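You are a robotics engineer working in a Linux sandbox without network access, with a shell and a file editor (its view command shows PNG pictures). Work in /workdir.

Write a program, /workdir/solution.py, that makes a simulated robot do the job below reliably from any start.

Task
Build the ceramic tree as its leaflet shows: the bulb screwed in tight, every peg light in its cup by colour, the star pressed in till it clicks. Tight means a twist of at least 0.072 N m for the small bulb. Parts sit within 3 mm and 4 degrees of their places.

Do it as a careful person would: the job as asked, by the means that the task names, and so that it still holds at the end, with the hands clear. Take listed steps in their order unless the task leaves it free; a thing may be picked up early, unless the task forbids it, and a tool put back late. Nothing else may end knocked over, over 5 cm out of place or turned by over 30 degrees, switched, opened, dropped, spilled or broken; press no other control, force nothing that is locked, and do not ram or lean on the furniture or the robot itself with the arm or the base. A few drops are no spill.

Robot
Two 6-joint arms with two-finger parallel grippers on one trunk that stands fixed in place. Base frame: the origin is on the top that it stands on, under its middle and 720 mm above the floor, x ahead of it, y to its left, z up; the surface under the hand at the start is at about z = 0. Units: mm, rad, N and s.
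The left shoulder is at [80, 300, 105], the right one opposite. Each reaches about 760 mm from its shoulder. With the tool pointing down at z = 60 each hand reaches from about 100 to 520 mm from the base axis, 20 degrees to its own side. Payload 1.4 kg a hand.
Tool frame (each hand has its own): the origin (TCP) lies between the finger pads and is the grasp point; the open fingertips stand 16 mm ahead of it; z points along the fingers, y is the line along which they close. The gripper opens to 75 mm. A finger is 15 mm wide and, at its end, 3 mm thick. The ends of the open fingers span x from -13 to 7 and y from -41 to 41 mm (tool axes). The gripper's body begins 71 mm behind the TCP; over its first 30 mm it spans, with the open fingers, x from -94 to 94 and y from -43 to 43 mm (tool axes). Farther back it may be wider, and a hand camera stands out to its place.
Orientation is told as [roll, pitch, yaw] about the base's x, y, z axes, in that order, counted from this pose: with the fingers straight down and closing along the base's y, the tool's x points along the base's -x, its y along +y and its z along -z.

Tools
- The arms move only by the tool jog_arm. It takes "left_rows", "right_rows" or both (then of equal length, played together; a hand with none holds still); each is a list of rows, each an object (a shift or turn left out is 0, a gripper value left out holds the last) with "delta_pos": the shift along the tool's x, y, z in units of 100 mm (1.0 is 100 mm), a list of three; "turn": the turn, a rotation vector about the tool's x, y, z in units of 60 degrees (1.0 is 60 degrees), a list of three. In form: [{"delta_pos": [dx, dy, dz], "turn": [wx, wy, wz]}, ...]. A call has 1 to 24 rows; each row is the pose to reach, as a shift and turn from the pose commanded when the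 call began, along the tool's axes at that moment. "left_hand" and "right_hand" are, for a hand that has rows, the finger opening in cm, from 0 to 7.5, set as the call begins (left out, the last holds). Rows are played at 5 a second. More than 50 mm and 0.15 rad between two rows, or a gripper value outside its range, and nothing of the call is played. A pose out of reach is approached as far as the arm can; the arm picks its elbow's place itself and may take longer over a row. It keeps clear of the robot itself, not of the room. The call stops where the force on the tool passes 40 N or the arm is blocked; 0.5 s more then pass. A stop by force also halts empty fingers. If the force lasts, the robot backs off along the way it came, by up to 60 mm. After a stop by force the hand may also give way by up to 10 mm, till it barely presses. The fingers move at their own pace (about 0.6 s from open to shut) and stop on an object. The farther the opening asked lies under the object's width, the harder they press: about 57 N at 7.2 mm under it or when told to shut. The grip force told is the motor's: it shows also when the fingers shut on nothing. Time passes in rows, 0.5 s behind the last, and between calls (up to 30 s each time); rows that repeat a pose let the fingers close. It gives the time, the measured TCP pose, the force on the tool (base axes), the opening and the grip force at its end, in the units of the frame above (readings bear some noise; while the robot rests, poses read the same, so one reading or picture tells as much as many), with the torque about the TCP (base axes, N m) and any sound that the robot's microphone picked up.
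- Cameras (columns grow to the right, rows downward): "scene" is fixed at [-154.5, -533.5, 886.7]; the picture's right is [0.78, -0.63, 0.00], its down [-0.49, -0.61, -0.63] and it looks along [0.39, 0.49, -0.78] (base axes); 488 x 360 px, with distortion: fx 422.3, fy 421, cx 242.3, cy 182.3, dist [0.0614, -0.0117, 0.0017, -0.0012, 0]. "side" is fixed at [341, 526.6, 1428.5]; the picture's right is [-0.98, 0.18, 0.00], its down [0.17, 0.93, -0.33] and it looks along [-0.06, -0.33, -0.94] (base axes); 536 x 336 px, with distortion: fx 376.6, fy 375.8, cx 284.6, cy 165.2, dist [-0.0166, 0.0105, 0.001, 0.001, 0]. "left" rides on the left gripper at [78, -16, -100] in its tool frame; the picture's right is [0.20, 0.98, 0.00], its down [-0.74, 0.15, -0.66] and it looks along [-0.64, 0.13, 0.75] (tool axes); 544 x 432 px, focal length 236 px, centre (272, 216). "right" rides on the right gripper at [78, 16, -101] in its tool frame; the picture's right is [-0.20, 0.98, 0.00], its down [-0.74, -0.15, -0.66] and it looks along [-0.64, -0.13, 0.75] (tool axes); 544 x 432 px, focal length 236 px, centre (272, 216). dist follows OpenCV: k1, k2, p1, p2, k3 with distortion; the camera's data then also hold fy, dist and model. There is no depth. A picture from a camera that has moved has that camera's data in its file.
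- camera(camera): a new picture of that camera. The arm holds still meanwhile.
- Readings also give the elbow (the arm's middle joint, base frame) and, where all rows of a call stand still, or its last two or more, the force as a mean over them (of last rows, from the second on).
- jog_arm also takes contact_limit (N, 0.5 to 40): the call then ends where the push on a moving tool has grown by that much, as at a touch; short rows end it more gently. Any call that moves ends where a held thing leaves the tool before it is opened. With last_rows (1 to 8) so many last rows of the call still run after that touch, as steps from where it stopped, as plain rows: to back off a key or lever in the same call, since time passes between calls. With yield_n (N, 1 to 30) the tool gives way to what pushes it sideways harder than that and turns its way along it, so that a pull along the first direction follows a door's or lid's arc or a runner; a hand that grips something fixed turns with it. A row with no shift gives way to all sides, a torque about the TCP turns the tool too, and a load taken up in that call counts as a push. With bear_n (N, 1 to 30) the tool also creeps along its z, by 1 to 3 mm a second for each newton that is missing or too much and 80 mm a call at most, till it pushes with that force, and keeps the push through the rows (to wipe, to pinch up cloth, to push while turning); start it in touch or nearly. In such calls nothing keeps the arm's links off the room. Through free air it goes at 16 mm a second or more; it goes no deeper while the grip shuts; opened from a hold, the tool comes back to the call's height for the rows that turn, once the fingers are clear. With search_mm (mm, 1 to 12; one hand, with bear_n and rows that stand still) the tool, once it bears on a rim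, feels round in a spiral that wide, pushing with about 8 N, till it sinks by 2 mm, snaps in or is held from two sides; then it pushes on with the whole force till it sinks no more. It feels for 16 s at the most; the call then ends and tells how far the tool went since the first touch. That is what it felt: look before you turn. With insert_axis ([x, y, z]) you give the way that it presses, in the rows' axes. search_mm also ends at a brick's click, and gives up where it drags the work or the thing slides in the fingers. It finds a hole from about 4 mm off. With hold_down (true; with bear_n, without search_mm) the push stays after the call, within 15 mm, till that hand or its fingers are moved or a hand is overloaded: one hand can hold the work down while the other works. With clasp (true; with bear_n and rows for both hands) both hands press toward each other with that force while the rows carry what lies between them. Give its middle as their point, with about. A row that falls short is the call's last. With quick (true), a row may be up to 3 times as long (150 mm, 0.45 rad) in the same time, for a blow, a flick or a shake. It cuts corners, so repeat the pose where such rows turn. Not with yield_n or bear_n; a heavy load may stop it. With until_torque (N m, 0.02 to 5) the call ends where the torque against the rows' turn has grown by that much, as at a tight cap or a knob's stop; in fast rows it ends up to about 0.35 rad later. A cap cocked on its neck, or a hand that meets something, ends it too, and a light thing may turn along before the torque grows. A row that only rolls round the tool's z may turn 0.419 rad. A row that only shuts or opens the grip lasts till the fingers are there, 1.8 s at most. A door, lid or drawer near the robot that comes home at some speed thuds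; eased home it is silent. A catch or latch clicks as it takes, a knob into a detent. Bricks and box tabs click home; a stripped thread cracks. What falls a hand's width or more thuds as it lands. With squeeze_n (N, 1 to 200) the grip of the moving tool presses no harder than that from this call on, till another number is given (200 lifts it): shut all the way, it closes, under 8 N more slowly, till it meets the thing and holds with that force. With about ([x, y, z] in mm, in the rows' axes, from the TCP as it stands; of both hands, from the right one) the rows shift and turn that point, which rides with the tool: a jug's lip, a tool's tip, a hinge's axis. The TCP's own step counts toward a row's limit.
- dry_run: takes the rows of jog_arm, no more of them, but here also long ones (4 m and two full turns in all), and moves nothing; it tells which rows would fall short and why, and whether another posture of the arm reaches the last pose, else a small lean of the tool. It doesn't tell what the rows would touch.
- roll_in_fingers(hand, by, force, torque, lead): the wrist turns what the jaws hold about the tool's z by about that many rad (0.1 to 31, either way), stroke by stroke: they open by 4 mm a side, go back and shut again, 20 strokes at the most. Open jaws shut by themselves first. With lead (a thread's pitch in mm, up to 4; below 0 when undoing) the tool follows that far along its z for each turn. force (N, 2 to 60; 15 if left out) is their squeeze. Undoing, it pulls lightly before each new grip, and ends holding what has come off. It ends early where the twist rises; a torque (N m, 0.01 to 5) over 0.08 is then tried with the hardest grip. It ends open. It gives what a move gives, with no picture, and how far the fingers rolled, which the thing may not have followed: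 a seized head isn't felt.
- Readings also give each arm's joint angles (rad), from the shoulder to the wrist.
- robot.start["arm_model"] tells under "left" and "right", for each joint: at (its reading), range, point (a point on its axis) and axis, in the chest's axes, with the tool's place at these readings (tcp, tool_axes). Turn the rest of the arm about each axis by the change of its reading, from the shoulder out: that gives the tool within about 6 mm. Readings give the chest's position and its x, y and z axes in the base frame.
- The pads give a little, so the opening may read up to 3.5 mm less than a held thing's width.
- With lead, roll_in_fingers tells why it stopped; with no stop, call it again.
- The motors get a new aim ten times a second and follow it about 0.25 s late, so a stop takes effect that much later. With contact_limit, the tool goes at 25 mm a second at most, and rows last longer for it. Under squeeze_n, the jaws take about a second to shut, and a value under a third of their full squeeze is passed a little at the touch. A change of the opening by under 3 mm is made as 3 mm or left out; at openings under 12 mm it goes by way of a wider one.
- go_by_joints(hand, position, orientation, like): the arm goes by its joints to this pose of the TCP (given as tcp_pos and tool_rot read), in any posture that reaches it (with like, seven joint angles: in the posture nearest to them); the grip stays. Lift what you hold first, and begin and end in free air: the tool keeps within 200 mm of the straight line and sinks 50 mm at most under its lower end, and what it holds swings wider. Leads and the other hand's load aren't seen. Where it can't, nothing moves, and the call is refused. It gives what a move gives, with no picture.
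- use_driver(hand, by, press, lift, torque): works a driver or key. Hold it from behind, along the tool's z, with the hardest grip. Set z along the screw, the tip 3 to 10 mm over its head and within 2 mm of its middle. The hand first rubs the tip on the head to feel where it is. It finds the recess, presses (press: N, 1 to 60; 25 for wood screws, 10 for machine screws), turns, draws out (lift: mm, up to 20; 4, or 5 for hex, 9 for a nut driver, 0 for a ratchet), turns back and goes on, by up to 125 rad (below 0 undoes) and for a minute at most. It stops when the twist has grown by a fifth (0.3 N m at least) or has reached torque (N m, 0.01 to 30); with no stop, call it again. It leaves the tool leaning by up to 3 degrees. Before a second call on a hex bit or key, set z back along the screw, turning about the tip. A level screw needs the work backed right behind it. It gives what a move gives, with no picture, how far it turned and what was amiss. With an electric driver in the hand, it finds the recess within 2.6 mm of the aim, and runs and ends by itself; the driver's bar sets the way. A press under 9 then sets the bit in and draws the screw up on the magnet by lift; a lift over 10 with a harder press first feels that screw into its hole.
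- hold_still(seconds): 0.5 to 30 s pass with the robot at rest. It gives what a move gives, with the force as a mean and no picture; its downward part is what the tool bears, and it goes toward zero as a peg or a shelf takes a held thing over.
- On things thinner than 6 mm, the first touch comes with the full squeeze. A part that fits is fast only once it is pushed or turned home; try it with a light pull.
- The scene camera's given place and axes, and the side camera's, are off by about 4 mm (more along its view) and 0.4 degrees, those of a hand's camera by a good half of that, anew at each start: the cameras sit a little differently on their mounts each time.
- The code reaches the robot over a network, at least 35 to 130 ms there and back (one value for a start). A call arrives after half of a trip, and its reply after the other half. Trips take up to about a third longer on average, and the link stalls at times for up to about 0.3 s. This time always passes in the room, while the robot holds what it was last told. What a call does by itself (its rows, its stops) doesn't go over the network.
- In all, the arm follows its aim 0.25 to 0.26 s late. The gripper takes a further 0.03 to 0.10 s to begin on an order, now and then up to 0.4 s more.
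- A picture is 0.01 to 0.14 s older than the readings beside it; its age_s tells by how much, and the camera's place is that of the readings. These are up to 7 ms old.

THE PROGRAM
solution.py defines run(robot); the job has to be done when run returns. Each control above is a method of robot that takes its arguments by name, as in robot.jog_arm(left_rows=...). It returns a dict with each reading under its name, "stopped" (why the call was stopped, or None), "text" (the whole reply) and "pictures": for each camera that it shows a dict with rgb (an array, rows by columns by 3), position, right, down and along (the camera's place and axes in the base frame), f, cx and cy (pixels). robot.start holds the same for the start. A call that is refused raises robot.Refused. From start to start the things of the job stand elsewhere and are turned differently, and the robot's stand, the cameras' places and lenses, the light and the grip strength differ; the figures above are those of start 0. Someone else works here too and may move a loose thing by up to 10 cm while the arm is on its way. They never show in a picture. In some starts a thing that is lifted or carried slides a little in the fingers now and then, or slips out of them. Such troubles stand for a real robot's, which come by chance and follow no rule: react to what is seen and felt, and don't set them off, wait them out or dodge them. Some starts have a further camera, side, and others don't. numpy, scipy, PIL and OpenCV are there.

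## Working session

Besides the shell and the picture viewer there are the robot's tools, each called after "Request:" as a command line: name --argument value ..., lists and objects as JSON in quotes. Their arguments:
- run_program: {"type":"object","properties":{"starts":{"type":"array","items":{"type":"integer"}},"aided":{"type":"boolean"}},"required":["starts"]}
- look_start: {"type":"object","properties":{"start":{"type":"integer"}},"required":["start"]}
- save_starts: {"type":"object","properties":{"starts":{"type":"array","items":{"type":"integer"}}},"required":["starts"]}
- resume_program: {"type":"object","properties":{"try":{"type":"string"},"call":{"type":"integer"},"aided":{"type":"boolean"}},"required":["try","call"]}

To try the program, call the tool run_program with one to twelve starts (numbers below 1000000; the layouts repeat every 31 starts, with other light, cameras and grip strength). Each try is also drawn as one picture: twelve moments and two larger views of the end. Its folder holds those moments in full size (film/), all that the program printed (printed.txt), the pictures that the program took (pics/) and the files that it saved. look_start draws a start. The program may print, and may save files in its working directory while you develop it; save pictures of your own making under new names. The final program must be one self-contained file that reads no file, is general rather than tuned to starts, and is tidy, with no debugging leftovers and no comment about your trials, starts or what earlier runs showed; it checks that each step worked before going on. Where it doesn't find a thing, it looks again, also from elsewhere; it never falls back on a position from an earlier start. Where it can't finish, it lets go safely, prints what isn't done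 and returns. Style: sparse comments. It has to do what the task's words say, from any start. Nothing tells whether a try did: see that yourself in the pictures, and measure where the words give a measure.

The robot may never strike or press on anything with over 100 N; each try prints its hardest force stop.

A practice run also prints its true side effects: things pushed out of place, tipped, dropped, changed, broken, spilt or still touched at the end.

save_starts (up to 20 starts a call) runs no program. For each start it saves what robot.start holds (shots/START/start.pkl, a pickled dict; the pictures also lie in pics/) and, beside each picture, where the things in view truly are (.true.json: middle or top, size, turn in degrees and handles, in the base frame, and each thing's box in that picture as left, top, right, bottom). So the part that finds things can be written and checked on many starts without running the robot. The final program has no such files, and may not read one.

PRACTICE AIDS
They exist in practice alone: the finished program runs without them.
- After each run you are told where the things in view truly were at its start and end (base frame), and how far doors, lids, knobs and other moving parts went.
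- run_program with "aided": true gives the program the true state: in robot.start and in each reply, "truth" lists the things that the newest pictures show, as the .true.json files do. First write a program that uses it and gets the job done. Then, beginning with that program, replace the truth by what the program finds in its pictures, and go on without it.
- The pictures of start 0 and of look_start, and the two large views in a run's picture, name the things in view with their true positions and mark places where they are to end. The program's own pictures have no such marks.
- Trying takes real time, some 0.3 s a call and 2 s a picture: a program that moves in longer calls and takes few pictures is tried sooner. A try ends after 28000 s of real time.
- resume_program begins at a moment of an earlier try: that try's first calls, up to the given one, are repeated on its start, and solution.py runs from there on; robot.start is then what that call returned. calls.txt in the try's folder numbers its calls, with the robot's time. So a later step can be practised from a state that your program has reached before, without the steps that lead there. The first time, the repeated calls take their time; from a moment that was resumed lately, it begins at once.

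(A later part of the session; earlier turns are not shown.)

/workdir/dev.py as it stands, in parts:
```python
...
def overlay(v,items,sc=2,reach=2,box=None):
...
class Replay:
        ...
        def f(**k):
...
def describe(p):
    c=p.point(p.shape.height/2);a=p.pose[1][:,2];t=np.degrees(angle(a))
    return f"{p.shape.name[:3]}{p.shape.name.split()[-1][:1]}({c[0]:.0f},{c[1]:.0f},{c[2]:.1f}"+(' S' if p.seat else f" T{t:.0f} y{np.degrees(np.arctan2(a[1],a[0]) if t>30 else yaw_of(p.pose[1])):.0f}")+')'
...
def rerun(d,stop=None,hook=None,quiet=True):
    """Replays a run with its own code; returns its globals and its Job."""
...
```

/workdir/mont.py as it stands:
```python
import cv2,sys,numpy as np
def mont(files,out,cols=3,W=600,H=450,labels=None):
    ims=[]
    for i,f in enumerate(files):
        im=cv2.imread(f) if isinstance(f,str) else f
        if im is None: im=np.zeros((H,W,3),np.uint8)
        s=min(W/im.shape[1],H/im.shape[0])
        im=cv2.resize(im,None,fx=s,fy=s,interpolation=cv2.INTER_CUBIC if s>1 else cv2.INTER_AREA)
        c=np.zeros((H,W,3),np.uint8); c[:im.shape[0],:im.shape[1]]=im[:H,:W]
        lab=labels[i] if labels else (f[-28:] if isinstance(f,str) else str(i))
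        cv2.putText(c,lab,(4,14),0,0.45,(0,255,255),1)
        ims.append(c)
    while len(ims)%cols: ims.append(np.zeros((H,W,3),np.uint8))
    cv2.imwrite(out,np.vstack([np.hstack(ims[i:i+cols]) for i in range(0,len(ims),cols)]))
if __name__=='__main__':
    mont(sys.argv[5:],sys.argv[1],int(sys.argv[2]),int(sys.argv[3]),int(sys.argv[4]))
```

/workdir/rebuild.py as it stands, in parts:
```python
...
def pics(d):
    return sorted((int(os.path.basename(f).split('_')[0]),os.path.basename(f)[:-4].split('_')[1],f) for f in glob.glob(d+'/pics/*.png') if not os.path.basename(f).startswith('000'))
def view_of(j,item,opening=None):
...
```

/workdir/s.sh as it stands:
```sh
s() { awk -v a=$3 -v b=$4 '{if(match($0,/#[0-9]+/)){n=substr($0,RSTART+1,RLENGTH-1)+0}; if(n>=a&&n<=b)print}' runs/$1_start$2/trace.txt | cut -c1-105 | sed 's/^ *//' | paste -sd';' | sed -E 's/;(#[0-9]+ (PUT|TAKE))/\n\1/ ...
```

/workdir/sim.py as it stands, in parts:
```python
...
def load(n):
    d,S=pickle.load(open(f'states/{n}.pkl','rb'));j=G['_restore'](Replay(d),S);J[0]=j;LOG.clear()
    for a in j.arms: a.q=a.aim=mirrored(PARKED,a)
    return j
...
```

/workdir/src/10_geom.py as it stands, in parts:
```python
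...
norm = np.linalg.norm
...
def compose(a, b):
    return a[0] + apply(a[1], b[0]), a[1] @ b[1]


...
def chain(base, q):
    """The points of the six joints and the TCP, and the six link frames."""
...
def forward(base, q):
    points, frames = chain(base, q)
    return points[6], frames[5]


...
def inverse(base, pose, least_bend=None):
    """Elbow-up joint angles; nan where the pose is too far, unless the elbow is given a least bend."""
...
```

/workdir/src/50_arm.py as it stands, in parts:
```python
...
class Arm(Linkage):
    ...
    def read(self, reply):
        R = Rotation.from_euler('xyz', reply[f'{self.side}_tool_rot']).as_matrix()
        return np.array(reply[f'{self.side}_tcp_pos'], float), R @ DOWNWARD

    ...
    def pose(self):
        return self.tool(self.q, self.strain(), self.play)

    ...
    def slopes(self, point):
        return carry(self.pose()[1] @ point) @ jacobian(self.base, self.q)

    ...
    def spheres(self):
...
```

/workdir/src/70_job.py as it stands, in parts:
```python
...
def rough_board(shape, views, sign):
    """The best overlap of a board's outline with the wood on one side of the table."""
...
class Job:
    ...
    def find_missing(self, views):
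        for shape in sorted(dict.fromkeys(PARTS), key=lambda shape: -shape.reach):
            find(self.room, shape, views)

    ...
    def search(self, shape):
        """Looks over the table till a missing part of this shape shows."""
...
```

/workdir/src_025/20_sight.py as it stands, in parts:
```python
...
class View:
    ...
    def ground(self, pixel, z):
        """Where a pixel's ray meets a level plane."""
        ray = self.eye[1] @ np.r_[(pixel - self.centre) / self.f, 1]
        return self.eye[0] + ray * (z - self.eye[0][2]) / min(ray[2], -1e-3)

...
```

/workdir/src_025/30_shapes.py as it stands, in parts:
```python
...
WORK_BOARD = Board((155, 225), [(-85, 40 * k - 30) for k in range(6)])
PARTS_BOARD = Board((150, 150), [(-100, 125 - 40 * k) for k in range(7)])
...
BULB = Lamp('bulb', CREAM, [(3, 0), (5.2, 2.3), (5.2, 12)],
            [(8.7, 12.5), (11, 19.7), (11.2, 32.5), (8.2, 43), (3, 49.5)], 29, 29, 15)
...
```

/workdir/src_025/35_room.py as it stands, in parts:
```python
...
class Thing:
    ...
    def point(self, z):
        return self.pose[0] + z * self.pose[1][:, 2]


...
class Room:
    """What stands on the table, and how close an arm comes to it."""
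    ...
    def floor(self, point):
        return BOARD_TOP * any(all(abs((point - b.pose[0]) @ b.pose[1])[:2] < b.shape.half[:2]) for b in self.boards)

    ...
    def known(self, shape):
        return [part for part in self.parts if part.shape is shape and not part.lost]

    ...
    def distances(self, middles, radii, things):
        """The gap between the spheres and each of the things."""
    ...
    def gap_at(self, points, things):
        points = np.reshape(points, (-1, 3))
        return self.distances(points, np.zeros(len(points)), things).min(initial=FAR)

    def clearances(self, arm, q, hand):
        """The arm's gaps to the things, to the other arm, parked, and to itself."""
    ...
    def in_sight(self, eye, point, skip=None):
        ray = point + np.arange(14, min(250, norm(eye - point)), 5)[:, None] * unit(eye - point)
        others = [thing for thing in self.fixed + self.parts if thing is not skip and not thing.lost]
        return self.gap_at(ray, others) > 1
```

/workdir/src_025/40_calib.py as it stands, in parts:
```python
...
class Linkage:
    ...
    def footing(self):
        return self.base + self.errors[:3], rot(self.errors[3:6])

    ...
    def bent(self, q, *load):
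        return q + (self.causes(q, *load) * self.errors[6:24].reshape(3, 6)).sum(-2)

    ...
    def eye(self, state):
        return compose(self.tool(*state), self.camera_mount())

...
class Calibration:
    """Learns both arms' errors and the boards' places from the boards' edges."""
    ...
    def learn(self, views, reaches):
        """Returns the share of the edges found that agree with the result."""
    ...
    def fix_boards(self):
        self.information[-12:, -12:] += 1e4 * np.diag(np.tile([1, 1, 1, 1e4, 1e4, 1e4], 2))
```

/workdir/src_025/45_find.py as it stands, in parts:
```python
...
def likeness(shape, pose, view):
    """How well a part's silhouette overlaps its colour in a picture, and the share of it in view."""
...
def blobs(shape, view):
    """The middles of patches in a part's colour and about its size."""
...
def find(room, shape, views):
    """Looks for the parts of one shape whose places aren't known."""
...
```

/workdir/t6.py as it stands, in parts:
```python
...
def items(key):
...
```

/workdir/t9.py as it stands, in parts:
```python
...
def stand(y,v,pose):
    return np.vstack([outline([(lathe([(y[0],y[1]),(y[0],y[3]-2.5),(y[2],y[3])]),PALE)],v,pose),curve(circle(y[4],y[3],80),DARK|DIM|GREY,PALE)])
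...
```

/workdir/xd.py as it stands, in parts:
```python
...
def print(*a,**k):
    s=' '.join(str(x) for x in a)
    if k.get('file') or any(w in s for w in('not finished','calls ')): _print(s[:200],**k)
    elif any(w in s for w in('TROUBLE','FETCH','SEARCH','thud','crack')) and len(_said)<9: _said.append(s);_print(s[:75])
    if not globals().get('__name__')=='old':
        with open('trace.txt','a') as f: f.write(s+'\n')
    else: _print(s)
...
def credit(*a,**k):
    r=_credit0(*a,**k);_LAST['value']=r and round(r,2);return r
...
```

View /workdir/v/a.png

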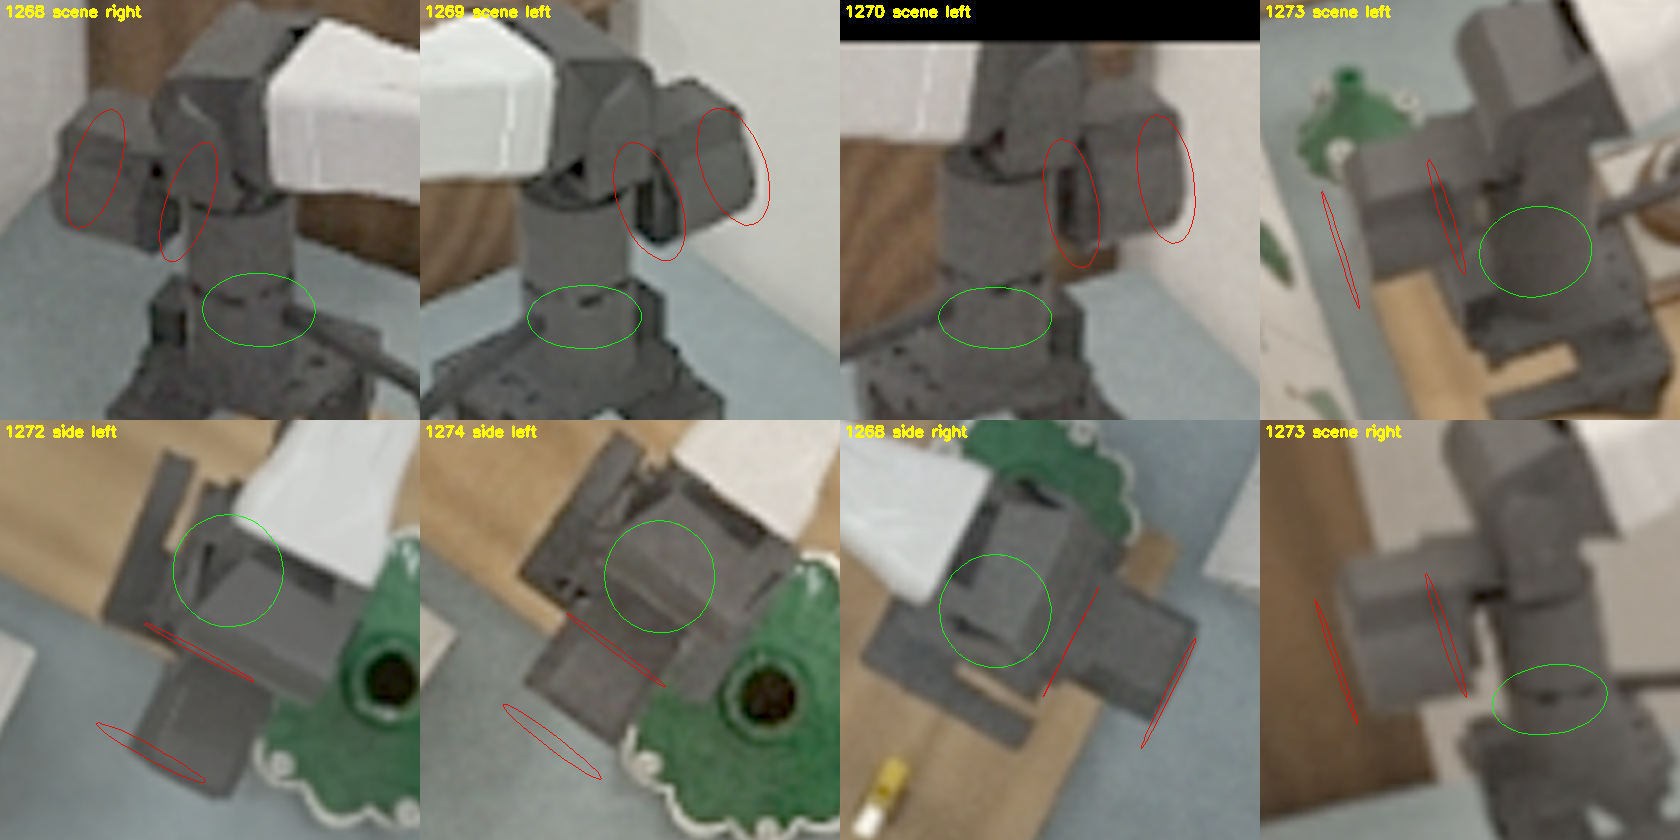

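```bash
cd /workdir && export OMP_NUM_THREADS=1 OPENBLAS_NUM_THREADS=1; cat > t97.py <<'EOF'
from rebuild import *
d='runs/032_start1268'
G,j=rerun(d,88);a=j.busy;sm=[p for p in j.room.parts if p.shape.name=='small tier'][0]
P,F=chain(0,a.bent(a.q));f=a.footing();w=f[0]+f[1]@P[4];R=f[1]@F[3]
print('neck top in motor frame',((sm.point(66)-w)@R).round(),'motor end',(w+R@[-92,0,0]).round())
import types
d='runs/030_start1269';Rb=types.SimpleNamespace(start=pickle.load(open('shots/1269/start.pkl','rb')),Refused=Exception)
j=Job(Rb);Pi=pics(d);V=[view_of(j,p,75) for p in Pi[:22]]
B=[rough_board(WORK_BOARD,V,1),rough_board(PARTS_BOARD,V,-1)];c=j.calibration=Calibration(j.arms,B);c.learn(V,(50,30,14,6,3,2));c.fix_boards()
room=j.room=Room(j.arms,B);j.find_missing(V)
v=view_of(j,[p for p in Pi if p[0]==114][0],21);a=j.arms[0]
P,F=chain(0,a.bent(a.q));f=a.footing();w=f[0]+f[1]@P[4];R=f[1]@F[3]
print('1269 tcp',a.pose()[0].round(),'motor end',(w+R@[-92,0,0]).round(),R[:,0].round(2),[describe(p) for p in room.parts if norm((p.pose[0]-w)[:2])<110])
EOF
python t97.py; head -60 sim.py; grep -ln "next_move" t*.py
```

```text
end of log
neck top in motor frame [-64.  17.  28.] motor end [474.  -3.  97.]
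1269 tcp [287.  81.  91.] motor end [141. -39. 126.] [-0.23  0.96 -0.13] []
"""Plans the whole job on saved states with a perfect robot and perfect sight."""
import dev
from dev import *
G=dev.__dict__
exec(open('xk.py').read().split('CK={}')[0],G)
LOG=[];J=[None]
def glide(a,corners,*x,**k):
    for q in corners: assert np.isfinite(q).all()
    a.q=a.aim=np.array(corners[-1]);a.play=0*a.play
def settle(a,goal,*x,**k):
    q=a.joints(goal)
    if leeway(q)<0: raise Trouble('settle out of range')
    glide(a,[q])
def grip(a,o,*x,**k):
    a.width=o;a.reply={a.side+'_finger_force':0}
    if o==0:
        c=compose(a.pose(),(PAD,np.eye(3)))[0];a.width=min(J[0].room.parts,key=lambda p:norm(p.point(p.shape.waist)-c)).shape.width-1
Arm.glide,Arm.settle,Arm.grip=glide,settle,grip
def look(j,arm):
    for p in j.room.parts: p.lost=False;p.sure=True
Job.feel_in=lambda *a:np.zeros(3);Arm.look=lambda a:None;Job.look=look;Job.locate=lambda j,h,v:h.pose;Job.press=lambda j,a:True;Arm.bear=lambda *a:0;Job.shows_in=lambda *a:True
G['fit']=lambda s,g,*a:g;G['right_way']=lambda s,p,*a:p;G['credit']=lambda *a:None
def stroke(j,arm,bulb,turns,sq):
    bulb.pose=shifted(j.room.stand.pose,BULB_HOME*UP);return [.3,.3]
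Job.stroke=stroke
def wrapm(name,before):
    f=getattr(Job,name)
    def g(s,*a,**k): LOG.append(before(s,*a));return f(s,*a,**k)
    setattr(Job,name,g)
wrapm('recover',lambda s:f'!!{sys.exc_info()[1]}!!');wrapm('fetch',lambda s,p:f'FETCH{describe(p)}')
def _take(s,a,p,g,*x):
    f=x[0](p) if x else p;c=grip_costs(s.room,a,f.shape,f.pose,20,.2)[g];return f"{a.side[0]}{'TIPS' if f.shape is STAR_TIPS else ''}{p.shape.name[:3]}{c:.0f}"+(describe(p) if c>12 else '')
wrapm('take',_take);wrapm('put',lambda s,a,seat:f">{placing(s.room,a,a.held,seat)[1]:.0f}"+('' if seat in s.room.built else 'RELAY'))
wrapm('reach',lambda s,a,p,g,f=as_it_is:(f'R{a.side[0]}{g[0]*10},{g[1]*7.5-90} w{f(p).shape.width} c{grip_costs(s.room,a,f(p).shape,f(p).pose)[g]:.0f} own{own_gap(a,a.joints(tuple(x[g] for x in grip_poses(s.room,f(p).shape,f(p).pose)[0]))):.0f}' if isinstance(f(p).shape,Bundle) else ' '))
def load(n):
    d,S=pickle.load(open(f'states/{n}.pkl','rb'));j=G['_restore'](Replay(d),S);J[0]=j;LOG.clear()
    for a in j.arms: a.q=a.aim=mirrored(PARKED,a)
    return j
if __name__=='__main__':
    for n in sys.argv[1:]:
        j=load(n);t0=time.time()
        try: j.build();j.withdraw();r='ok'
        except Trouble as t: r=f'FAIL {t}'
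        out=[]
        for x in LOG:
            if x not in out[-2:] or x[0] not in '!F': out.append(x)
        print(n,r,f'{time.time()-t0:.0f}s',' '.join(out).replace(' >','>'),flush=True)
t14.py
```

```bash
cd /workdir && export OMP_NUM_THREADS=1 OPENBLAS_NUM_THREADS=1; cat > t98.py <<'EOF'
from rebuild import *
import types
# the small tier of 1268
d='runs/032_start1268';seen=[]
def hook(G):
    f=G['find']
    def find_(room,shape,views):
        if shape.name=='small tier' and len(views)>=1 and not room.known(shape): seen.append(list(views))
        return f(room,shape,views)
    G['find']=find_
G,j=rerun(d,915,hook);room=j.room
print([len(v) for v in seen][-12:]);V=[v for v in seen if len(v)==2][-1];S=G['SMALL']
sm=[p for p in room.parts if p.shape is S][0];print(sm.pose[0],sm.lost,room.mirages)
for v in V:
    print('blobs',list(G['blobs'](S,v)),[len(G['guesses'](room,S,v,p)) for p in G['blobs'](S,v)],G['likeness'](S,sm.pose,v),G['agreement'](S,sm.pose,v,1.5),room.in_sight(v.eye[0],sm.point(20),sm))
    for p in G['blobs'](S,v):
        print([(fl,v.ground(p,fl+20).round(),room.floor(v.ground(p,fl+20))) for fl in(0,10)])
ims=[cv2.resize(overlay(v,[(S,sm.pose)],2),(816,648)) for v in V];cv2.imwrite('v/a.png',np.hstack(ims))
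d='runs/030_start1269';Rb=types.SimpleNamespace(start=pickle.load(open('shots/1269/start.pkl','rb')),Refused=Exception)
j=Job(Rb);Pi=pics(d);V=[view_of(j,p,75) for p in Pi[:22]]
B=[rough_board(WORK_BOARD,V,1),rough_board(PARTS_BOARD,V,-1)];c=j.calibration=Calibration(j.arms,B);c.learn(V,(50,30,14,6,3,2));c.fix_boards()
room=j.room=Room(j.arms,B);j.find_missing(V);room.parts=[p for p in room.parts if p.shape is not BULB]
for ns in((335,),(342,),(355,),(357,359),(360,),(362,364),(365,),(400,402),(405,407),(408,)):
    V=[view_of(j,p,34) for p in Pi if p[0] in ns];find(room,BULB,V);k=room.known(BULB)
    print(ns,[describe(p) for p in k],[len(list(blobs(BULB,v))) for v in V],[round(credit(room,BULB,p.pose,V,p),2) for p in k]);room.parts=[p for p in room.parts if p.shape is not BULB]
    if k: last=k[0]
for n in(357,359,360,362,364):
    v=[view_of(j,p,34) for p in Pi if p[0]==n][0];print(n,likeness(BULB,last.pose,v),room.in_sight(v.eye[0],last.point(29)),room.gap_at(last.point(29),room.fixed))
EOF
timeout 570 python t98.py
```

```text
end of log
[22, 1, 2, 2, 2, 2]
[421.7   -1.5    7.14] False [array([421.65,  -4.49,  26.91]), array([421.65,  -4.49,  26.91]), array([421.65,  -4.49,  26.91]), array([421.65,  -4.49,  26.91])]
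blobs [array([495.2 ,  24.64]), array([267.  ,  94.09]), array([145.35, 144.57]), array([ 75.84, 203.06])] [0, 1, 1, 2] (np.float64(0.7903054247074912), np.float64(0.9875679875679876)) [154 247] True
[(0, array([ 573., -140.,   20.]), 0.0), (10, array([ 566., -134.,   30.]), 0.0)]
[(0, array([424.,   2.,  20.]), 0.0), (10, array([423.,   2.,  30.]), 0.0)]
[(0, array([325.,  81.,  20.]), 10.0), (10, array([328.,  78.,  30.]), 10.0)]
[(0, array([230., 123.,  20.]), 10.0), (10, array([237., 119.,  30.]), 10.0)]
blobs [array([466.27,  27.35]), array([ 56.62, 160.4 ]), array([272.18, 101.29]), array([149.21, 204.57])] [1, 1, 1, 1] (np.float64(0.8124246079613993), np.float64(0.9956923076923077)) [163 227] True
[(0, array([ 600., -136.,   20.]), 0.0), (10, array([ 585., -131.,   30.]), 0.0)]
[(0, array([287., 121.,  20.]), 10.0), (10, array([288., 114.,  30.]), 10.0)]
[(0, array([421.,  -2.,  20.]), 0.0), (10, array([416.,  -3.,  30.]), 0.0)]
[(0, array([290.,  43.,  20.]), 10.0), (10, array([290.,  40.,  30.]), 10.0)]
(335,) [] [2] []
(342,) [] [1] []
(355,) [] [1] []
(357, 359) [] [2, 2] []
(360,) [] [2] []
(362, 364) [] [1, 1] []
(365,) [] [1] []
(400, 402) [] [1, 1] []
(405, 407) [] [2, 1] []
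(408,) [] [1] []Traceback (most recent call last):
  File "/workdir/t98.py", line 28, in <module>
    v=[view_of(j,p,34) for p in Pi if p[0]==n][0];print(n,likeness(BULB,last.pose,v),room.in_sight(v.eye[0],last.point(29)),room.gap_at(last.point(29),room.fixed))
                                                                        ^^^^
NameError: name 'last' is not defined. Did you mean: 'list'?
```

View /workdir/v/a.png

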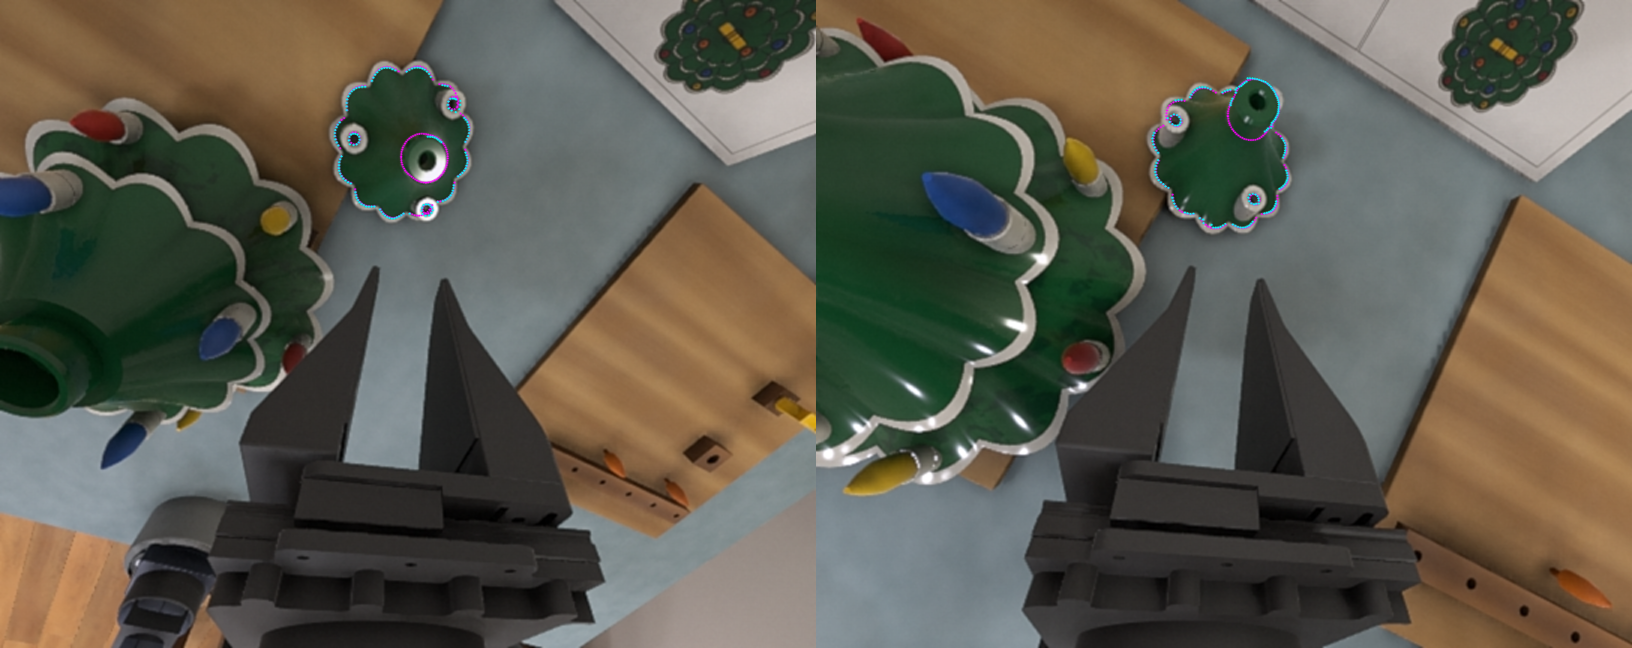

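```bash
cd /workdir && awk 'NR>=172 && NR<=276 {if(p) printf "%s:%.1f%s ", $1,$2-p,($4=="jog_arm"?"":"*"); p=$2}' runs/030_start1269/calls.txt; echo; cat > solution.py <<'EOF'
def run(robot):
    s = robot.start
    print({k: s[k] for k in ('left_tcp_pos', 'left_tool_rot', 'left_wrist_force', 'left_width', 'stopped')})
    for c in ('left', 'side', 'scene'):
        r = robot.camera(camera=c)
        print([(t['name'], t['centre'], t['yaw'], t['tilt']) for t in r.get('truth', []) if 'stand' in t['name'] or 'bulb' in t['name']])
EOF
```

```text
173:2.3 174:1.0 175:1.0 176:1.9 177:1.8 178:1.8 179:2.0 180:1.9 181:1.0 182:1.0 183:2.0 184:0.9 185:1.0 186:1.0 187:2.0 188:1.8 189:1.7 190:2.0 191:2.0 192:1.0 193:2.0 194:1.9 195:1.0 196:2.0 197:2.0 198:1.7 199:1.8 200:1.8 201:2.0 202:2.0 203:1.7 204:1.8 205:1.2 206:1.8 207:1.8 208:1.9 209:1.8 210:1.8 211:1.8 212:2.0 213:1.9 214:2.0 215:2.0 216:2.0 217:1.9 218:2.2 219:2.2 220:1.8 221:1.7 222:1.8 223:2.0 224:1.8 225:1.8 226:2.2 227:1.9 228:1.8 229:2.3 230:2.2 231:1.8 232:1.8 233:1.7 234:2.0 235:2.1 236:2.0 237:2.0 238:1.9 239:2.3 240:2.2 241:2.2 242:1.8 243:1.8 244:1.7 245:2.0 246:2.0 247:2.0 248:2.2 249:1.9 250:2.2 251:2.2 252:2.0 253:1.8 254:1.7 255:1.8 256:2.0 257:2.0 258:0.9 259:1.8 260:2.0 261:2.0 262:2.0 263:1.9 264:1.8 265:1.8 266:1.8 267:1.9 268:2.0 269:2.2 270:3.2 271:4.1 272:4.2 273:4.5 274:4.4 275:0.0* 276:4.6 
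```

Request:
resume_program --try "030_start1269" --call 107 --aided true

```text
start 1269: the program ran to its end; ended at 222 s after 3 calls; force stops 0; side effects: tree bulb is still touched; picture: runs/033_start1269/film.png
truly, at the start (base frame, mm): large tree tier middle [456.0, 396.0, 43.0], turned 47.0 degrees; red peg light middle [219.0, 505.0, 6.0], turned -158.0 degrees; yellow peg light middle [252.0, -245.0, 27.0], turned 145.0 degrees; yellow peg light middle [294.0, -364.0, 27.0], turned -32.0 degrees; red peg light middle [231.0, 229.0, 27.0], turned -10.0 degrees; yellow peg light middle [364.0, -499.0, 17.0], turned -64.0 degrees; medium tree tier middle [388.0, -232.0, 41.0], turned -22.0 degrees; blue peg light middle [290.0, 378.0, 27.0], turned -85.0 degrees; blue peg light middle [275.0, -335.0, 29.0], turned -90.0 degrees; small tree tier middle [425.0, 66.0, 43.0], turned 148.0 degrees; orange peg light middle [308.0, 328.0, 16.0], turned 93.0 degrees; orange peg light middle [275.0, -295.0, 29.0], turned -90.0 degrees; orange peg light middle [315.0, -402.0, 27.0], turned 146.0 degrees; small bulb middle [402.0, -435.0, 21.0], turned 55.0 degrees; yellow star middle [435.0, -410.0, 43.0], turned -90.0 degrees; tree work board middle [355.0, 245.0, 11.0], turned -90.0 degrees
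truly, at the end (base frame, mm): large tree tier middle [456.0, 396.0, 43.0], turned 47.0 degrees; red peg light middle [219.0, 505.0, 6.0], turned -158.0 degrees; yellow peg light middle [252.0, -245.0, 27.0], turned 145.0 degrees; yellow peg light middle [294.0, -364.0, 27.0], turned -32.0 degrees; red peg light middle [231.0, 229.0, 27.0], turned -10.0 degrees; yellow peg light middle [364.0, -499.0, 17.0], turned -64.0 degrees; medium tree tier middle [388.0, -232.0, 41.0], turned -22.0 degrees; blue peg light middle [262.0, -196.0, 27.0], turned 133.0 degrees; blue peg light middle [270.0, 255.0, 29.0], turned -90.0 degrees; blue peg light middle [275.0, -335.0, 29.0], turned -90.0 degrees; small tree tier middle [425.0, 66.0, 43.0], turned 148.0 degrees; orange peg light middle [308.0, 328.0, 16.0], turned 93.0 degrees; orange peg light middle [275.0, -295.0, 29.0], turned -90.0 degrees; orange peg light middle [315.0, -402.0, 27.0], turned 146.0 degrees; small bulb middle [297.0, 85.0, 81.0], turned 147.0 degrees; yellow star middle [435.0, -410.0, 43.0], turned -90.0 degrees
{'left_tcp_pos': [294.4, 80.9, 85.7], 'left_tool_rot': [-0.188, 1.178, -3.141], 'left_wrist_force': [-1.8, -1.5, -0.5], 'left_width': 20.9, 'stopped': None}
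[('small bulb', [297.0, 85.0, 81.0], 147.0, 2), ('tree stand', [295.0, 86.0, 33.0], -90.0, 0)]
[('small bulb', [297.0, 85.0, 81.0], 147.0, 2), ('tree stand', [295.0, 86.0, 33.0], -90.0, 0)]
[('small bulb', [297.0, 85.0, 81.0], 147.0, 2)]
```

Request:
resume_program --try "030_start1269" --call 196 --aided true

```text
start 1269: the program ran to its end; ended at 365 s after 3 calls; force stops 0; side effects: tree bulb is still touched; picture: runs/034_start1269/film.png
truly, at the start (base frame, mm): large tree tier middle [456.0, 396.0, 43.0], turned 47.0 degrees; red peg light middle [219.0, 505.0, 6.0], turned -158.0 degrees; yellow peg light middle [252.0, -245.0, 27.0], turned 145.0 degrees; yellow peg light middle [294.0, -364.0, 27.0], turned -32.0 degrees; red peg light middle [231.0, 229.0, 27.0], turned -10.0 degrees; yellow peg light middle [364.0, -499.0, 17.0], turned -64.0 degrees; medium tree tier middle [388.0, -232.0, 41.0], turned -22.0 degrees; blue peg light middle [290.0, 378.0, 27.0], turned -85.0 degrees; blue peg light middle [275.0, -335.0, 29.0], turned -90.0 degrees; small tree tier middle [425.0, 66.0, 43.0], turned 148.0 degrees; orange peg light middle [308.0, 328.0, 16.0], turned 93.0 degrees; orange peg light middle [275.0, -295.0, 29.0], turned -90.0 degrees; orange peg light middle [315.0, -402.0, 27.0], turned 146.0 degrees; small bulb middle [402.0, -435.0, 21.0], turned 55.0 degrees; yellow star middle [435.0, -410.0, 43.0], turned -90.0 degrees; tree work board middle [355.0, 245.0, 11.0], turned -90.0 degrees
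truly, at the end (base frame, mm): large tree tier middle [456.0, 396.0, 43.0], turned 47.0 degrees; red peg light middle [219.0, 505.0, 6.0], turned -158.0 degrees; yellow peg light middle [252.0, -245.0, 27.0], turned 145.0 degrees; red peg light middle [270.0, 295.0, 29.0], turned -90.0 degrees; yellow peg light middle [294.0, -364.0, 27.0], turned -32.0 degrees; red peg light middle [231.0, 229.0, 27.0], turned -10.0 degrees; yellow peg light middle [364.0, -499.0, 17.0], turned -64.0 degrees; medium tree tier middle [388.0, -232.0, 41.0], turned -22.0 degrees; blue peg light middle [262.0, -196.0, 27.0], turned 133.0 degrees; blue peg light middle [270.0, 255.0, 29.0], turned -90.0 degrees; blue peg light middle [275.0, -335.0, 29.0], turned -90.0 degrees; small tree tier middle [425.0, 66.0, 43.0], turned 148.0 degrees; orange peg light middle [308.0, 328.0, 16.0], turned 93.0 degrees; orange peg light middle [275.0, -295.0, 29.0], turned -90.0 degrees; orange peg light middle [315.0, -402.0, 27.0], turned 146.0 degrees; small bulb middle [293.0, 86.0, 77.0], turned 147.0 degrees
{'left_tcp_pos': [291.0, 81.0, 84.1], 'left_tool_rot': [-0.147, 1.192, -3.113], 'left_wrist_force': [2.9, 2.9, -0.5], 'left_width': 20.9, 'stopped': None}
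[('small bulb', [293.0, 86.0, 77.0], 147.0, 2)]
[('small bulb', [293.0, 86.0, 77.0], 147.0, 2)]
[('small bulb', [293.0, 86.0, 77.0], 147.0, 2)]
```

Request:
resume_program --try "030_start1269" --call 270 --aided true

```text
start 1269: the program ran to its end; ended at 508 s after 3 calls; force stops 0; side effects: tree bulb is still touched; picture: runs/035_start1269/film.png
truly, at the start (base frame, mm): large tree tier middle [456.0, 396.0, 43.0], turned 47.0 degrees; red peg light middle [219.0, 505.0, 6.0], turned -158.0 degrees; yellow peg light middle [252.0, -245.0, 27.0], turned 145.0 degrees; yellow peg light middle [294.0, -364.0, 27.0], turned -32.0 degrees; red peg light middle [231.0, 229.0, 27.0], turned -10.0 degrees; yellow peg light middle [364.0, -499.0, 17.0], turned -64.0 degrees; medium tree tier middle [388.0, -232.0, 41.0], turned -22.0 degrees; blue peg light middle [290.0, 378.0, 27.0], turned -85.0 degrees; blue peg light middle [275.0, -335.0, 29.0], turned -90.0 degrees; small tree tier middle [425.0, 66.0, 43.0], turned 148.0 degrees; orange peg light middle [308.0, 328.0, 16.0], turned 93.0 degrees; orange peg light middle [275.0, -295.0, 29.0], turned -90.0 degrees; orange peg light middle [315.0, -402.0, 27.0], turned 146.0 degrees; small bulb middle [402.0, -435.0, 21.0], turned 55.0 degrees; yellow star middle [435.0, -410.0, 43.0], turned -90.0 degrees; tree work board middle [355.0, 245.0, 11.0], turned -90.0 degrees
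truly, at the end (base frame, mm): large tree tier middle [456.0, 396.0, 43.0], turned 47.0 degrees; red peg light middle [219.0, 505.0, 6.0], turned -158.0 degrees; yellow peg light middle [252.0, -245.0, 27.0], turned 145.0 degrees; red peg light middle [270.0, 295.0, 29.0], turned -90.0 degrees; yellow peg light middle [294.0, -364.0, 27.0], turned -32.0 degrees; red peg light middle [231.0, 229.0, 27.0], turned -10.0 degrees; yellow peg light middle [364.0, -499.0, 17.0], turned -64.0 degrees; medium tree tier middle [388.0, -232.0, 41.0], turned -22.0 degrees; blue peg light middle [262.0, -196.0, 27.0], turned 133.0 degrees; blue peg light middle [270.0, 255.0, 29.0], turned -90.0 degrees; blue peg light middle [275.0, -335.0, 29.0], turned -90.0 degrees; small tree tier middle [425.0, 66.0, 43.0], turned 148.0 degrees; orange peg light middle [308.0, 328.0, 16.0], turned 93.0 degrees; orange peg light middle [275.0, -295.0, 29.0], turned -90.0 degrees; orange peg light middle [315.0, -402.0, 27.0], turned 146.0 degrees; small bulb middle [292.0, 90.0, 102.0], turned 145.0 degrees
{'left_tcp_pos': [291.2, 86.2, 109.9], 'left_tool_rot': [-0.229, 1.041, 3.086], 'left_wrist_force': [-0.5, -2.3, -4.0], 'left_width': 20.9, 'stopped': None}
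[('small bulb', [292.0, 90.0, 102.0], 145.0, 4)]
[('small bulb', [292.0, 90.0, 102.0], 145.0, 4)]
[('small bulb', [292.0, 90.0, 102.0], 145.0, 4)]
```

```bash
cd /workdir && export OMP_NUM_THREADS=1 OPENBLAS_NUM_THREADS=1; cat > t99.py <<'EOF'
from rebuild import *
import types,re
d='runs/030_start1269';Rb=types.SimpleNamespace(start=pickle.load(open('shots/1269/start.pkl','rb')),Refused=Exception)
j=Job(Rb);Pi=pics(d);V=[view_of(j,p,75) for p in Pi[:22]]
B=[rough_board(WORK_BOARD,V,1),rough_board(PARTS_BOARD,V,-1)];c=j.calibration=Calibration(j.arms,B);c.learn(V,(50,30,14,6,3,2));c.fix_boards()
room=j.room=Room(j.arms,B);a=j.arms[0];print('stand',room.stand.pose[0].round(1))
for p in Pi:
    if 91<=p[0]<=204:
        v=view_of(j,p,21)
        if p[1]=='left': print(p[0],forward(a.base,a.q)[0].round(1),a.pose()[0].round(1),a.q.round(2))
for nm,p,r in((107,[294.4,80.9,85.7],[-0.188,1.178,-3.141]),(196,[291,81,84.1],[-0.147,1.192,-3.113])):
    a.q=a.aim=inverse(a.base,a.read({'left_tcp_pos':p,'left_tool_rot':r}));print(nm,a.pose()[0].round(1),a.q.round(2),compose(a.pose(),(np.array([-27,0,21.]),np.eye(3)))[0].round(1))
print('slopes',a.slopes(np.array([-27,0,21.]))[:3].round())
for f in sorted(glob.glob('runs/0*/trace.txt')):
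    L=open(f).read().split('\n');on=False;out=[]
    for l in L:
        if 'TAKE' in l:
            if out and 'bulb' not in l: break
            on='bulb' in l;tilt=l.split('tilt')[-1]
        if 'PUT' in l: built='built' in l
        if on and re.search('dip|IN |up$',l) and built: out.append(re.sub(r'\s+',' ',l.strip()).replace('dip','d'))
    if out: print(f[5:8],f.split('start')[1][:-10],tilt,len(out),';'.join(x.split('] [')[-1] for x in out[-4:]))
EOF
python t99.py
```

```text
stand [293.5  85.4  10. ]
100 [204.2 -75.7  55.1] [200.1 -73.6  50.7] [-1.16  0.39  1.62  0.88  0.31  0.97]
107 [207.9 -76.3  49.9] [204.2 -74.3  45.6] [-1.15  0.44  1.58  0.92  0.32  0.97]
111 [292.8  83.2 105.6] [287.2  83.3 110.8] [-1.31  0.11  2.37  0.53 -1.12  1.76]
114 [292.5  81.1  86.3] [287.2  81.4  91.4] [-1.31  0.18  2.4   0.42 -1.13  1.77]
201 [293.5  82.7 106. ] [288.   82.9 111.2] [-1.31  0.12  2.37  0.53 -1.14  1.77]
204 [294.3  80.7  86.9] [289.   81.2  92. ] [-1.31  0.19  2.41  0.4  -1.16  1.79]
107 [289.   81.3  90.9] [-1.31  0.21  2.41  0.38 -1.18  1.8 ] [299.5  84.   58.5]
196 [285.6  81.5  89.3] [-1.32  0.21  2.43  0.35 -1.19  1.79] [296.6  83.6  56.9]
slopes [[ 217.  -13.  -76.  -31.  -45.    2.]
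 [ 242.   51.  302.  122.  -40.  -18.]
 [   0. -249. -195.  -25. -179.   -2.]]
022 110  67.5 32 -1. 0.9 0. ];-1.5 0.8 0.2];-1.3 -0.9 2.7];IN [ 0.8 -1.8]
024 102  67.5 4 -0.3 -0. 1.1];d2.5 [-0.7 -0.4 1.1];d4.5 [-0.2 -0.6 3. ];IN [0. 0.]
024 103  67.5 4 -0. -1.3 1.4];d2.5 [ 0.2 -1.4 3. ];d4.5 [-0.1 -1.9 2.8];IN [0. 0.]
024 104  -30.0 3 -0.4 0.4 2.5];d2.5 [-0. 0.6 4.5];IN [0. 0.]
024 105  67.5 11 up;-0.2 0.7 2.9];d2.5 [-0.2 0.6 3. ];IN [ 1.5 -1.3]
024 109  67.5 3 -0.6 0.4 2.8];d2.5 [-0.2 0.4 5.4];IN [-0. 0.]
024 119  60.0 3 0.4 0.4 2.6];d2.5 [0.1 0.8 5.4];IN [-0. 0.]
024 141  -22.5 2 0.6 0.6 4.1];IN [0. 0.]
024 96  67.5 4 0. 0.3 2. ];d2.5 [0.2 0.1 2.2];d4.5 [-0.1 0.5 2.9];IN [0. 0.]
032 1268  60.0 110 d4.5 [-5.8 2.7 -0.8];up;-0.6 0.7 3.7];IN [-0. 0.]
032 1269  67.5 4 0. 1. 0.6];d2.5 [0.8 2.1 2. ];d4.5 [1.5 2.3 4. ];IN [ 0. -0.]
032 1272  -15.0 2 0.6 0.1 4.8];IN [0. 0.]
```

```bash
cd /workdir && . ./s.sh; s 032 1269 593 640 | sed -E 's/#[0-9]+ TRUE[^;]*;EST[^;]*;?//g' | cut -c1-1300;  s 032 1269 752 1100 | sed -E 's/#[0-9]+ TRUE[^;]*;EST[^;]*;?//g; s/host [^;]*;//g' | cut -c1-1700
```

```text
#593 check [0.1 0.1 -0.7|-0.2 0.0 0.1] 0.82;#593 STRAIGHT [-0.4 -1.4 -0.4|0.2 0.5 0.2];
#593 TAKE left smat(424,63,43 T0) az 280 tilt -30.0;#607 held [-0.7 -0.9 1.4|0.9 -5.2 2.6] [ 53 231];width 20.9
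#607 PUT left [294.  85. 136.] built;SOUND 608 thud;#611 held [0.8 -0.1 -2.4|0.9 -0.7 0.5] [156 236];#620 held [0.1 -0.0 -0.2|-0.0 -0.1 0.0] [149 237];dip0 [ 0.5 -0.9 -2.6] [-0.7 -0.4  3.3];dip2.5 [-1.3  0.2  7.7];IN [0. 0.];#635 down [0.3 0.3 -1.1|-0.8 -1.1 0.3];#638 check [0.8 0.2 0.1|0.2 0.2 -0.3] 0.58;#638 STRAIGHT [-0.8 -0.2 -0.1|-0.2 -0.2 0.3];
#638 TAKE right oral(271,-297,29 S) az 340 tilt -30.0
#752 check [0.4 -0.3 0.7|0.1 0.1 0.2] 0.52;
#752 TAKE right stas(431,-413,42 S) az 180 tilt -37.5;#764 held [2.0 -1.2 1.3|-0.2 0.7 -0.0] [ 71 139];width 11.6
#764 PUT right [295.  85. 191.] built;#769 held [0.8 0.3 -0.4|-0.0 -0.7 0.0] [ 76 130];#771 held [0.2 0.0 -0.6|0.0 -0.3 0.0] [ 68 135];dip0 [ 1.   1.6 -3.5] [0.4 1.2 1.8];dip2.5 [0.3 1.1 1.6];dip4.5 [ 0.3 -0.1  1.9];up;dip0 [ 1.6 -0.6  0.7] [ 1.3 -0.5  1.5];dip2.5 [ 0.9 -0.2  1.7];dip4.5 [ 0.7 -0.2  2. ];up;dip0 [ 0.7  2.6 -2.7] [0.9 3.4 0.8];dip2.5 [1.1 3.  1.8];dip4.5 [1.  2.9 1.9];up;dip0 [ 2.4  0.5 -1.5] [2.3 0.5 0.2];dip2.5 [2.7 0.3 1.8];dip4.5 [ 2.1 -0.6  1.9];up;dip0 [-1.8  3.  -1.8] [-2.1  2.2  1.8];dip2.5 [-2.3  2.3  1.9];dip4.5 [-2.4  1.9  1.9];up;dip0 [ 2.9  1.7 -3.3] [2.  0.6 1.7];dip2.5 [2.3 0.4 1.8];dip4.5 [2.1 0.6 2.1];up;dip0 [-1.4  0.  -3.8] [-2.2 -1.2  1.7];dip2.5 [-1.9 -4.4  9.2];IN [1.8 0.8];bear 6 [296.   81.3 239. ] [0.8, 1.2, 4.2];bear 9 [295.4  81.8 238.5] [-0.7, -1.3, 7.3];SOUND 849 snap;bear 12 [295.1  81.7 237.6] [0.5, -0.5, 12.1];bear 0 [295.8  81.5 237.7] [-5.6, -7.1, -8.7];#855 down [-0.4 -2.9 1.6|0.8 -0.2 -0.2];#858 check [0.2 0.3 -1.0|-1.2 -0.0 0.6] 0.84;#869 SCRUT blul(245,56,123 S) 0.0;verdict blul(245,56,123 S) True;#875 inspected ['blul(173,-75,6 T90)'] [1.8, 1.0, 0.6];#875 EXAMINE blul(173,-75,6 T90);found ['blul(172,-76,6 T87)']
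#881 TAKE right blul(172,-76,6 T87) az 270 tilt -52.5;#893 held [0.5 -0.3 -0.2|-0.2 0.1 0.4] [60 67];width 11.6
#893 PUT right [244.  56. 105.] built;#901 held [-0.0 -0.1 0.1|-0.0 0.5 0.1] [49 71];#903 held [-1.2 0.5 -3.9|-0.8 19.7 1.4] [59 68];#903 TROUBLE the blue peg light has turned in the fingers
#904 PUT right [244.  56. 106.] built;#907 held [-0.3 -0.1 0.4|-0.0 -0.3 0.4] [56 70];#912 held [0.2 0.1 -0.2|-0.1 -0.1 0.6] [52 69];#915 held [-0.0 0.0 -0.0|-0.0 0.3 0.1] [46 67];dip0 [ 0.4  0.1 -4.2] [ 0.7 -0.1  1.5];dip2.5 [ 0.7 -1.1  4. ];dip4.5 [-0.  -1.7  6.8];IN [0. 0.];#927 held [-0.1 0.1 -0.0|-0.1 -0.1 0.4] [33 69];shows True [-0.3 2.4 2.1|-0 1;#927 down [0.2 -2.3 -2.5|0.4 -0.9 0.3];#930 check [0.0 0.0 0.0|0.0 0.0 0.0] None;#941 SCRUT blul(246,58,122 S) 0.0;verdict blul(246,59,121 S) True;#947 inspected ['blul(246,59,121 S)'] [1.9, 4.2, 4.5];#947 STRAIGHT [-4.3 -1.3 -0.7|0.1 0.1 4.2];#957 held [0.0 0.0 0.0|0.0 0.0 0.0] [ 20 214];#970 check [1.1 -0.4 0.5|0.2 0.1 2.7] 0.54;#982 held [0.0 0.0 0.0|0.0 0.0 0.0] [ 67 232];#995 check [1.1 -0.4 0.5|-0.3 -0.0 -0.2] 0.6;#995 EXAMINE blul(231,-112,6 T91);found ['blul(232,-112,6 T91)']
#1000 TAKE right blul(232,-112,6 T91) az 270 tilt -60.0;#1010 held [-69.4 0.2 30.8|1.8 179.4 1.0] [54 57];width 11.6
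#1010 PUT right [246.  59. 105.] built;#1016 held [-0.2 -0.1 0.4|0.0 -0.3 -0.0] [57 61];#1019 held [-0.2 -0.0 0.3|0.0 -0.2 -0.0] [49 55];#1021 down [0.2 0.3 -0.7|0.9 -0.3 0.4];#1024 EXAMINE blul(199,-79,7 T89);found ['blul(199,-80,5 T89)']
#1028 TAKE right blul(199,-80,5 T89) az 270 tilt -60.0;#1037 held [0.4 -0.6 -0.2|0.2 0.9 -0.2] [61 69];width 11.6
#1037 PUT right [246.  59. 105.] built;#1041 held [0.2 -0.2 0.2|-0.1 0.5 0.1] [53 74];#1044 held [-0.1 0.0 -0.3|0.4 0.8 -0.8] [43 73];dip0 [ 0.2  0.3 -4. ] [-0.   0.2  3.3];dip2.5 [-0.3  0.2  7.2];IN [0. 0.];#1055 held [-0.1 -0.1 0.1|0.3 -0.1 -0.5] [28 66];shows True [0.4 -0.5 -0.4|-0 2;#1055 down [-0.2 -0.4 0.5|1.3 -1.2 0.5];#1058 check [-0.7 -0.8 0.6|1.4 -3.3 1.0] 0.91;#1069 inspected [] [1.7, 2.6, 2.6];calls 1070 pics 196 cpu 160
```

```bash
cd /workdir && export OMP_NUM_THREADS=1 OPENBLAS_NUM_THREADS=1; cat > t100.py <<'EOF'
from dev import *
# along a recorded run: the motor's gap and the rest of the model's gap to everything
MOT=np.array([(-70,y,z) for y in(-10,10) for z in(-14,10)])
def audit(d):
    rows=[];JJ=[]
    def hook(G):
        f=G['Arm'].jog;i0=G['Job'].__init__
        def init(s,r): i0(s,r);JJ.append(s)
        G['Job'].__init__=init
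        def jog(a,aims,**k):
            q0=a.q;room=JJ[0].room;aim0=a.aim
            try: f(a,aims,**k)
            finally:
                if room:
                    q=np.array([q0,*(np.array(aims)-(aims[-1]-a.q))]) if len(aims)>4 else np.array([q0,a.q]);q=G['spaced'](a.base,list(q),6)
                    P,F=G['chain'](0,a.bent(q));m=P[4][:,None]+MOT@np.swapaxes(F[3],1,2);m=a.footing()[0]+m@a.footing()[1].T
                    T=room.fixed+[p for p in room.parts if not p.lost];g=room.distances(m,np.full(4,24.),T).min(0);k=g.argmin()
                    if g[k]<6: rows.append((a.robot.i,getattr(T[k].shape,'name',type(T[k].shape).__name__)+str(T[k].pose[0].round()),g[k]))
                    if a.robot.i in WATCH:
                        g=room.clearances(a,q,a.spheres()).min(0)[:-2];T=room.fixed+room.parts;print(a.robot.i,[(getattr(T[k].shape,'name','')+str(T[k].pose[0].round()),round(g[k],1)) for k in g.argsort()[:3]],file=sys.stderr)
        G['Arm'].jog=jog
    rerun(d,None,hook);out={}
    for i,n,g in rows:
        key=(n,i//40);out[key]=min(out.get(key,(99,0)),(round(g),i))
    print(d,[(k[0],*v) for k,v in out.items()],flush=True)
WATCH=range(*map(int,os.environ.get('W','0,0').split(','))) if (os:=__import__('os')) else 0
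for d in sys.argv[1:]: audit('runs/'+d)
EOF
(W=603,612 timeout 560 python t100.py 032_start1269 032_start1272 > o1.txt 2>&1 &  timeout 560 python t100.py 032_start1268 024_start102 024_start103 024_start105 > o2.txt 2>&1; wait); cat o1.txt o2.txt | cut -c1-1200
```

```text
603 [('small tier[423.  63.  10.]', np.float64(5.6)), ('medium tier[295.  86.  90.]', np.float64(12.8)), ('blue peg light[345. 115. 106.]', np.float64(19.2))]
604 [('small tier[423.  63.  10.]', np.float64(5.8)), ('medium tier[295.  86.  90.]', np.float64(13.0)), ('blue peg light[345. 115. 106.]', np.float64(19.4))]
605 [('small tier[423.  63.  10.]', np.float64(-0.2)), ('medium tier[295.  86.  90.]', np.float64(12.9)), ('blue peg light[345. 115. 106.]', np.float64(19.4))]
606 [('large tier[295.  85.  41.]', np.float64(-16.9)), ('[355. 243.   0.]', np.float64(0.7)), ('yellow peg light[366.  41.  54.]', np.float64(8.6))]
608 [('large tier[295.  85.  41.]', np.float64(-10.2)), ('blue peg light[345. 115. 106.]', np.float64(13.6)), ('yellow peg light[366.  41.  54.]', np.float64(14.4))]
609 [('medium tier[295.  86.  90.]', np.float64(15.0)), ('blue peg light[345. 115. 106.]', np.float64(30.5)), ('blue peg light[323.  35. 106.]', np.float64(34.2))]
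610 [('medium tier[295.  86.  90.]', np.float64(5.7)), ('blue peg light[266. 137. 106.]', np.float64(23.6)), ('blue peg light[243.  57. 106.]', np.float64(24.1))]
runs/032_start1269 [('Box[538. 822.  -0.]', 2, 318), ('Box[538. 822.  -0.]', 1, 322), ('Round[0. 0. 0.]', -30, 892), ('star[298.  86. 191.]', -5, 1014)]
603 [('small tier[281.  83. 136.]', np.float64(5.5)), ('orange peg light[283.  50. 159.]', np.float64(5.6)), ('medium tier[281.  85.  89.]', np.float64(27.2))]
604 [('small tier[281.  83. 136.]', np.float64(5.6)), ('orange peg light[283.  50. 159.]', np.float64(5.7)), ('medium tier[281.  85.  89.]', np.float64(26.6))]
606 [('orange peg light[283.  49. 158.]', np.float64(15.3)), ('small tier[282.  83. 136.]', np.float64(17.4)), ('[342. 243.   0.]', np.float64(40.0))]
607 [('orange peg light[283.  49. 158.]', np.float64(14.6)), ('small tier[282.  83. 136.]', np.float64(19.7)), ('[342. 243.   0.]', np.float64(40.0))]
608 [('orange peg light[ 297. -406.   11.]', np.float64(13.1)), ('[ 263. -338.    0.]', np.float64(35.8)), ('[ 343. -413.    0.]', np.float64(39.6))]
610 [('orange peg light[ 296. -406.   11.]', np.float64(5.4)), ('[ 263. -338.    0.]', np.float64(15.1)), ('[ 363. -343.    0.]', np.float64(17.5))]
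611 [('orange peg light[ 296. -406.   11.]', np.float64(3.8)), ('[ 363. -343.    0.]', np.float64(12.2)), ('[ 263. -338.    0.]', np.float64(14.4))]
runs/032_start1272 []
runs/032_start1268 [('small tier[439.   3.   8.]', -16, 76), ('small tier[439.   3.   8.]', -18, 115), ('small tier[439.   3.   8.]', -20, 156), ('small tier[439.   3.   8.]', -20, 165), ('small tier[439.   3.   8.]', -22, 228), ('small tier[439.   3.   8.]', -22, 240), ('small tier[439.   3.   8.]', -23, 318), ('small tier[439.   3.   8.]', -23, 328), ('small tier[439.   3.   8.]', -24, 362)]
runs/024_start102 [('Box[ 526. -850.    0.]', -5, 438), ('Box[ 526. -850.    0.]', -6, 440)]
runs/024_start103 []
runs/024_start105 [('Round[0. 0. 0.]', -26, 307)]
```

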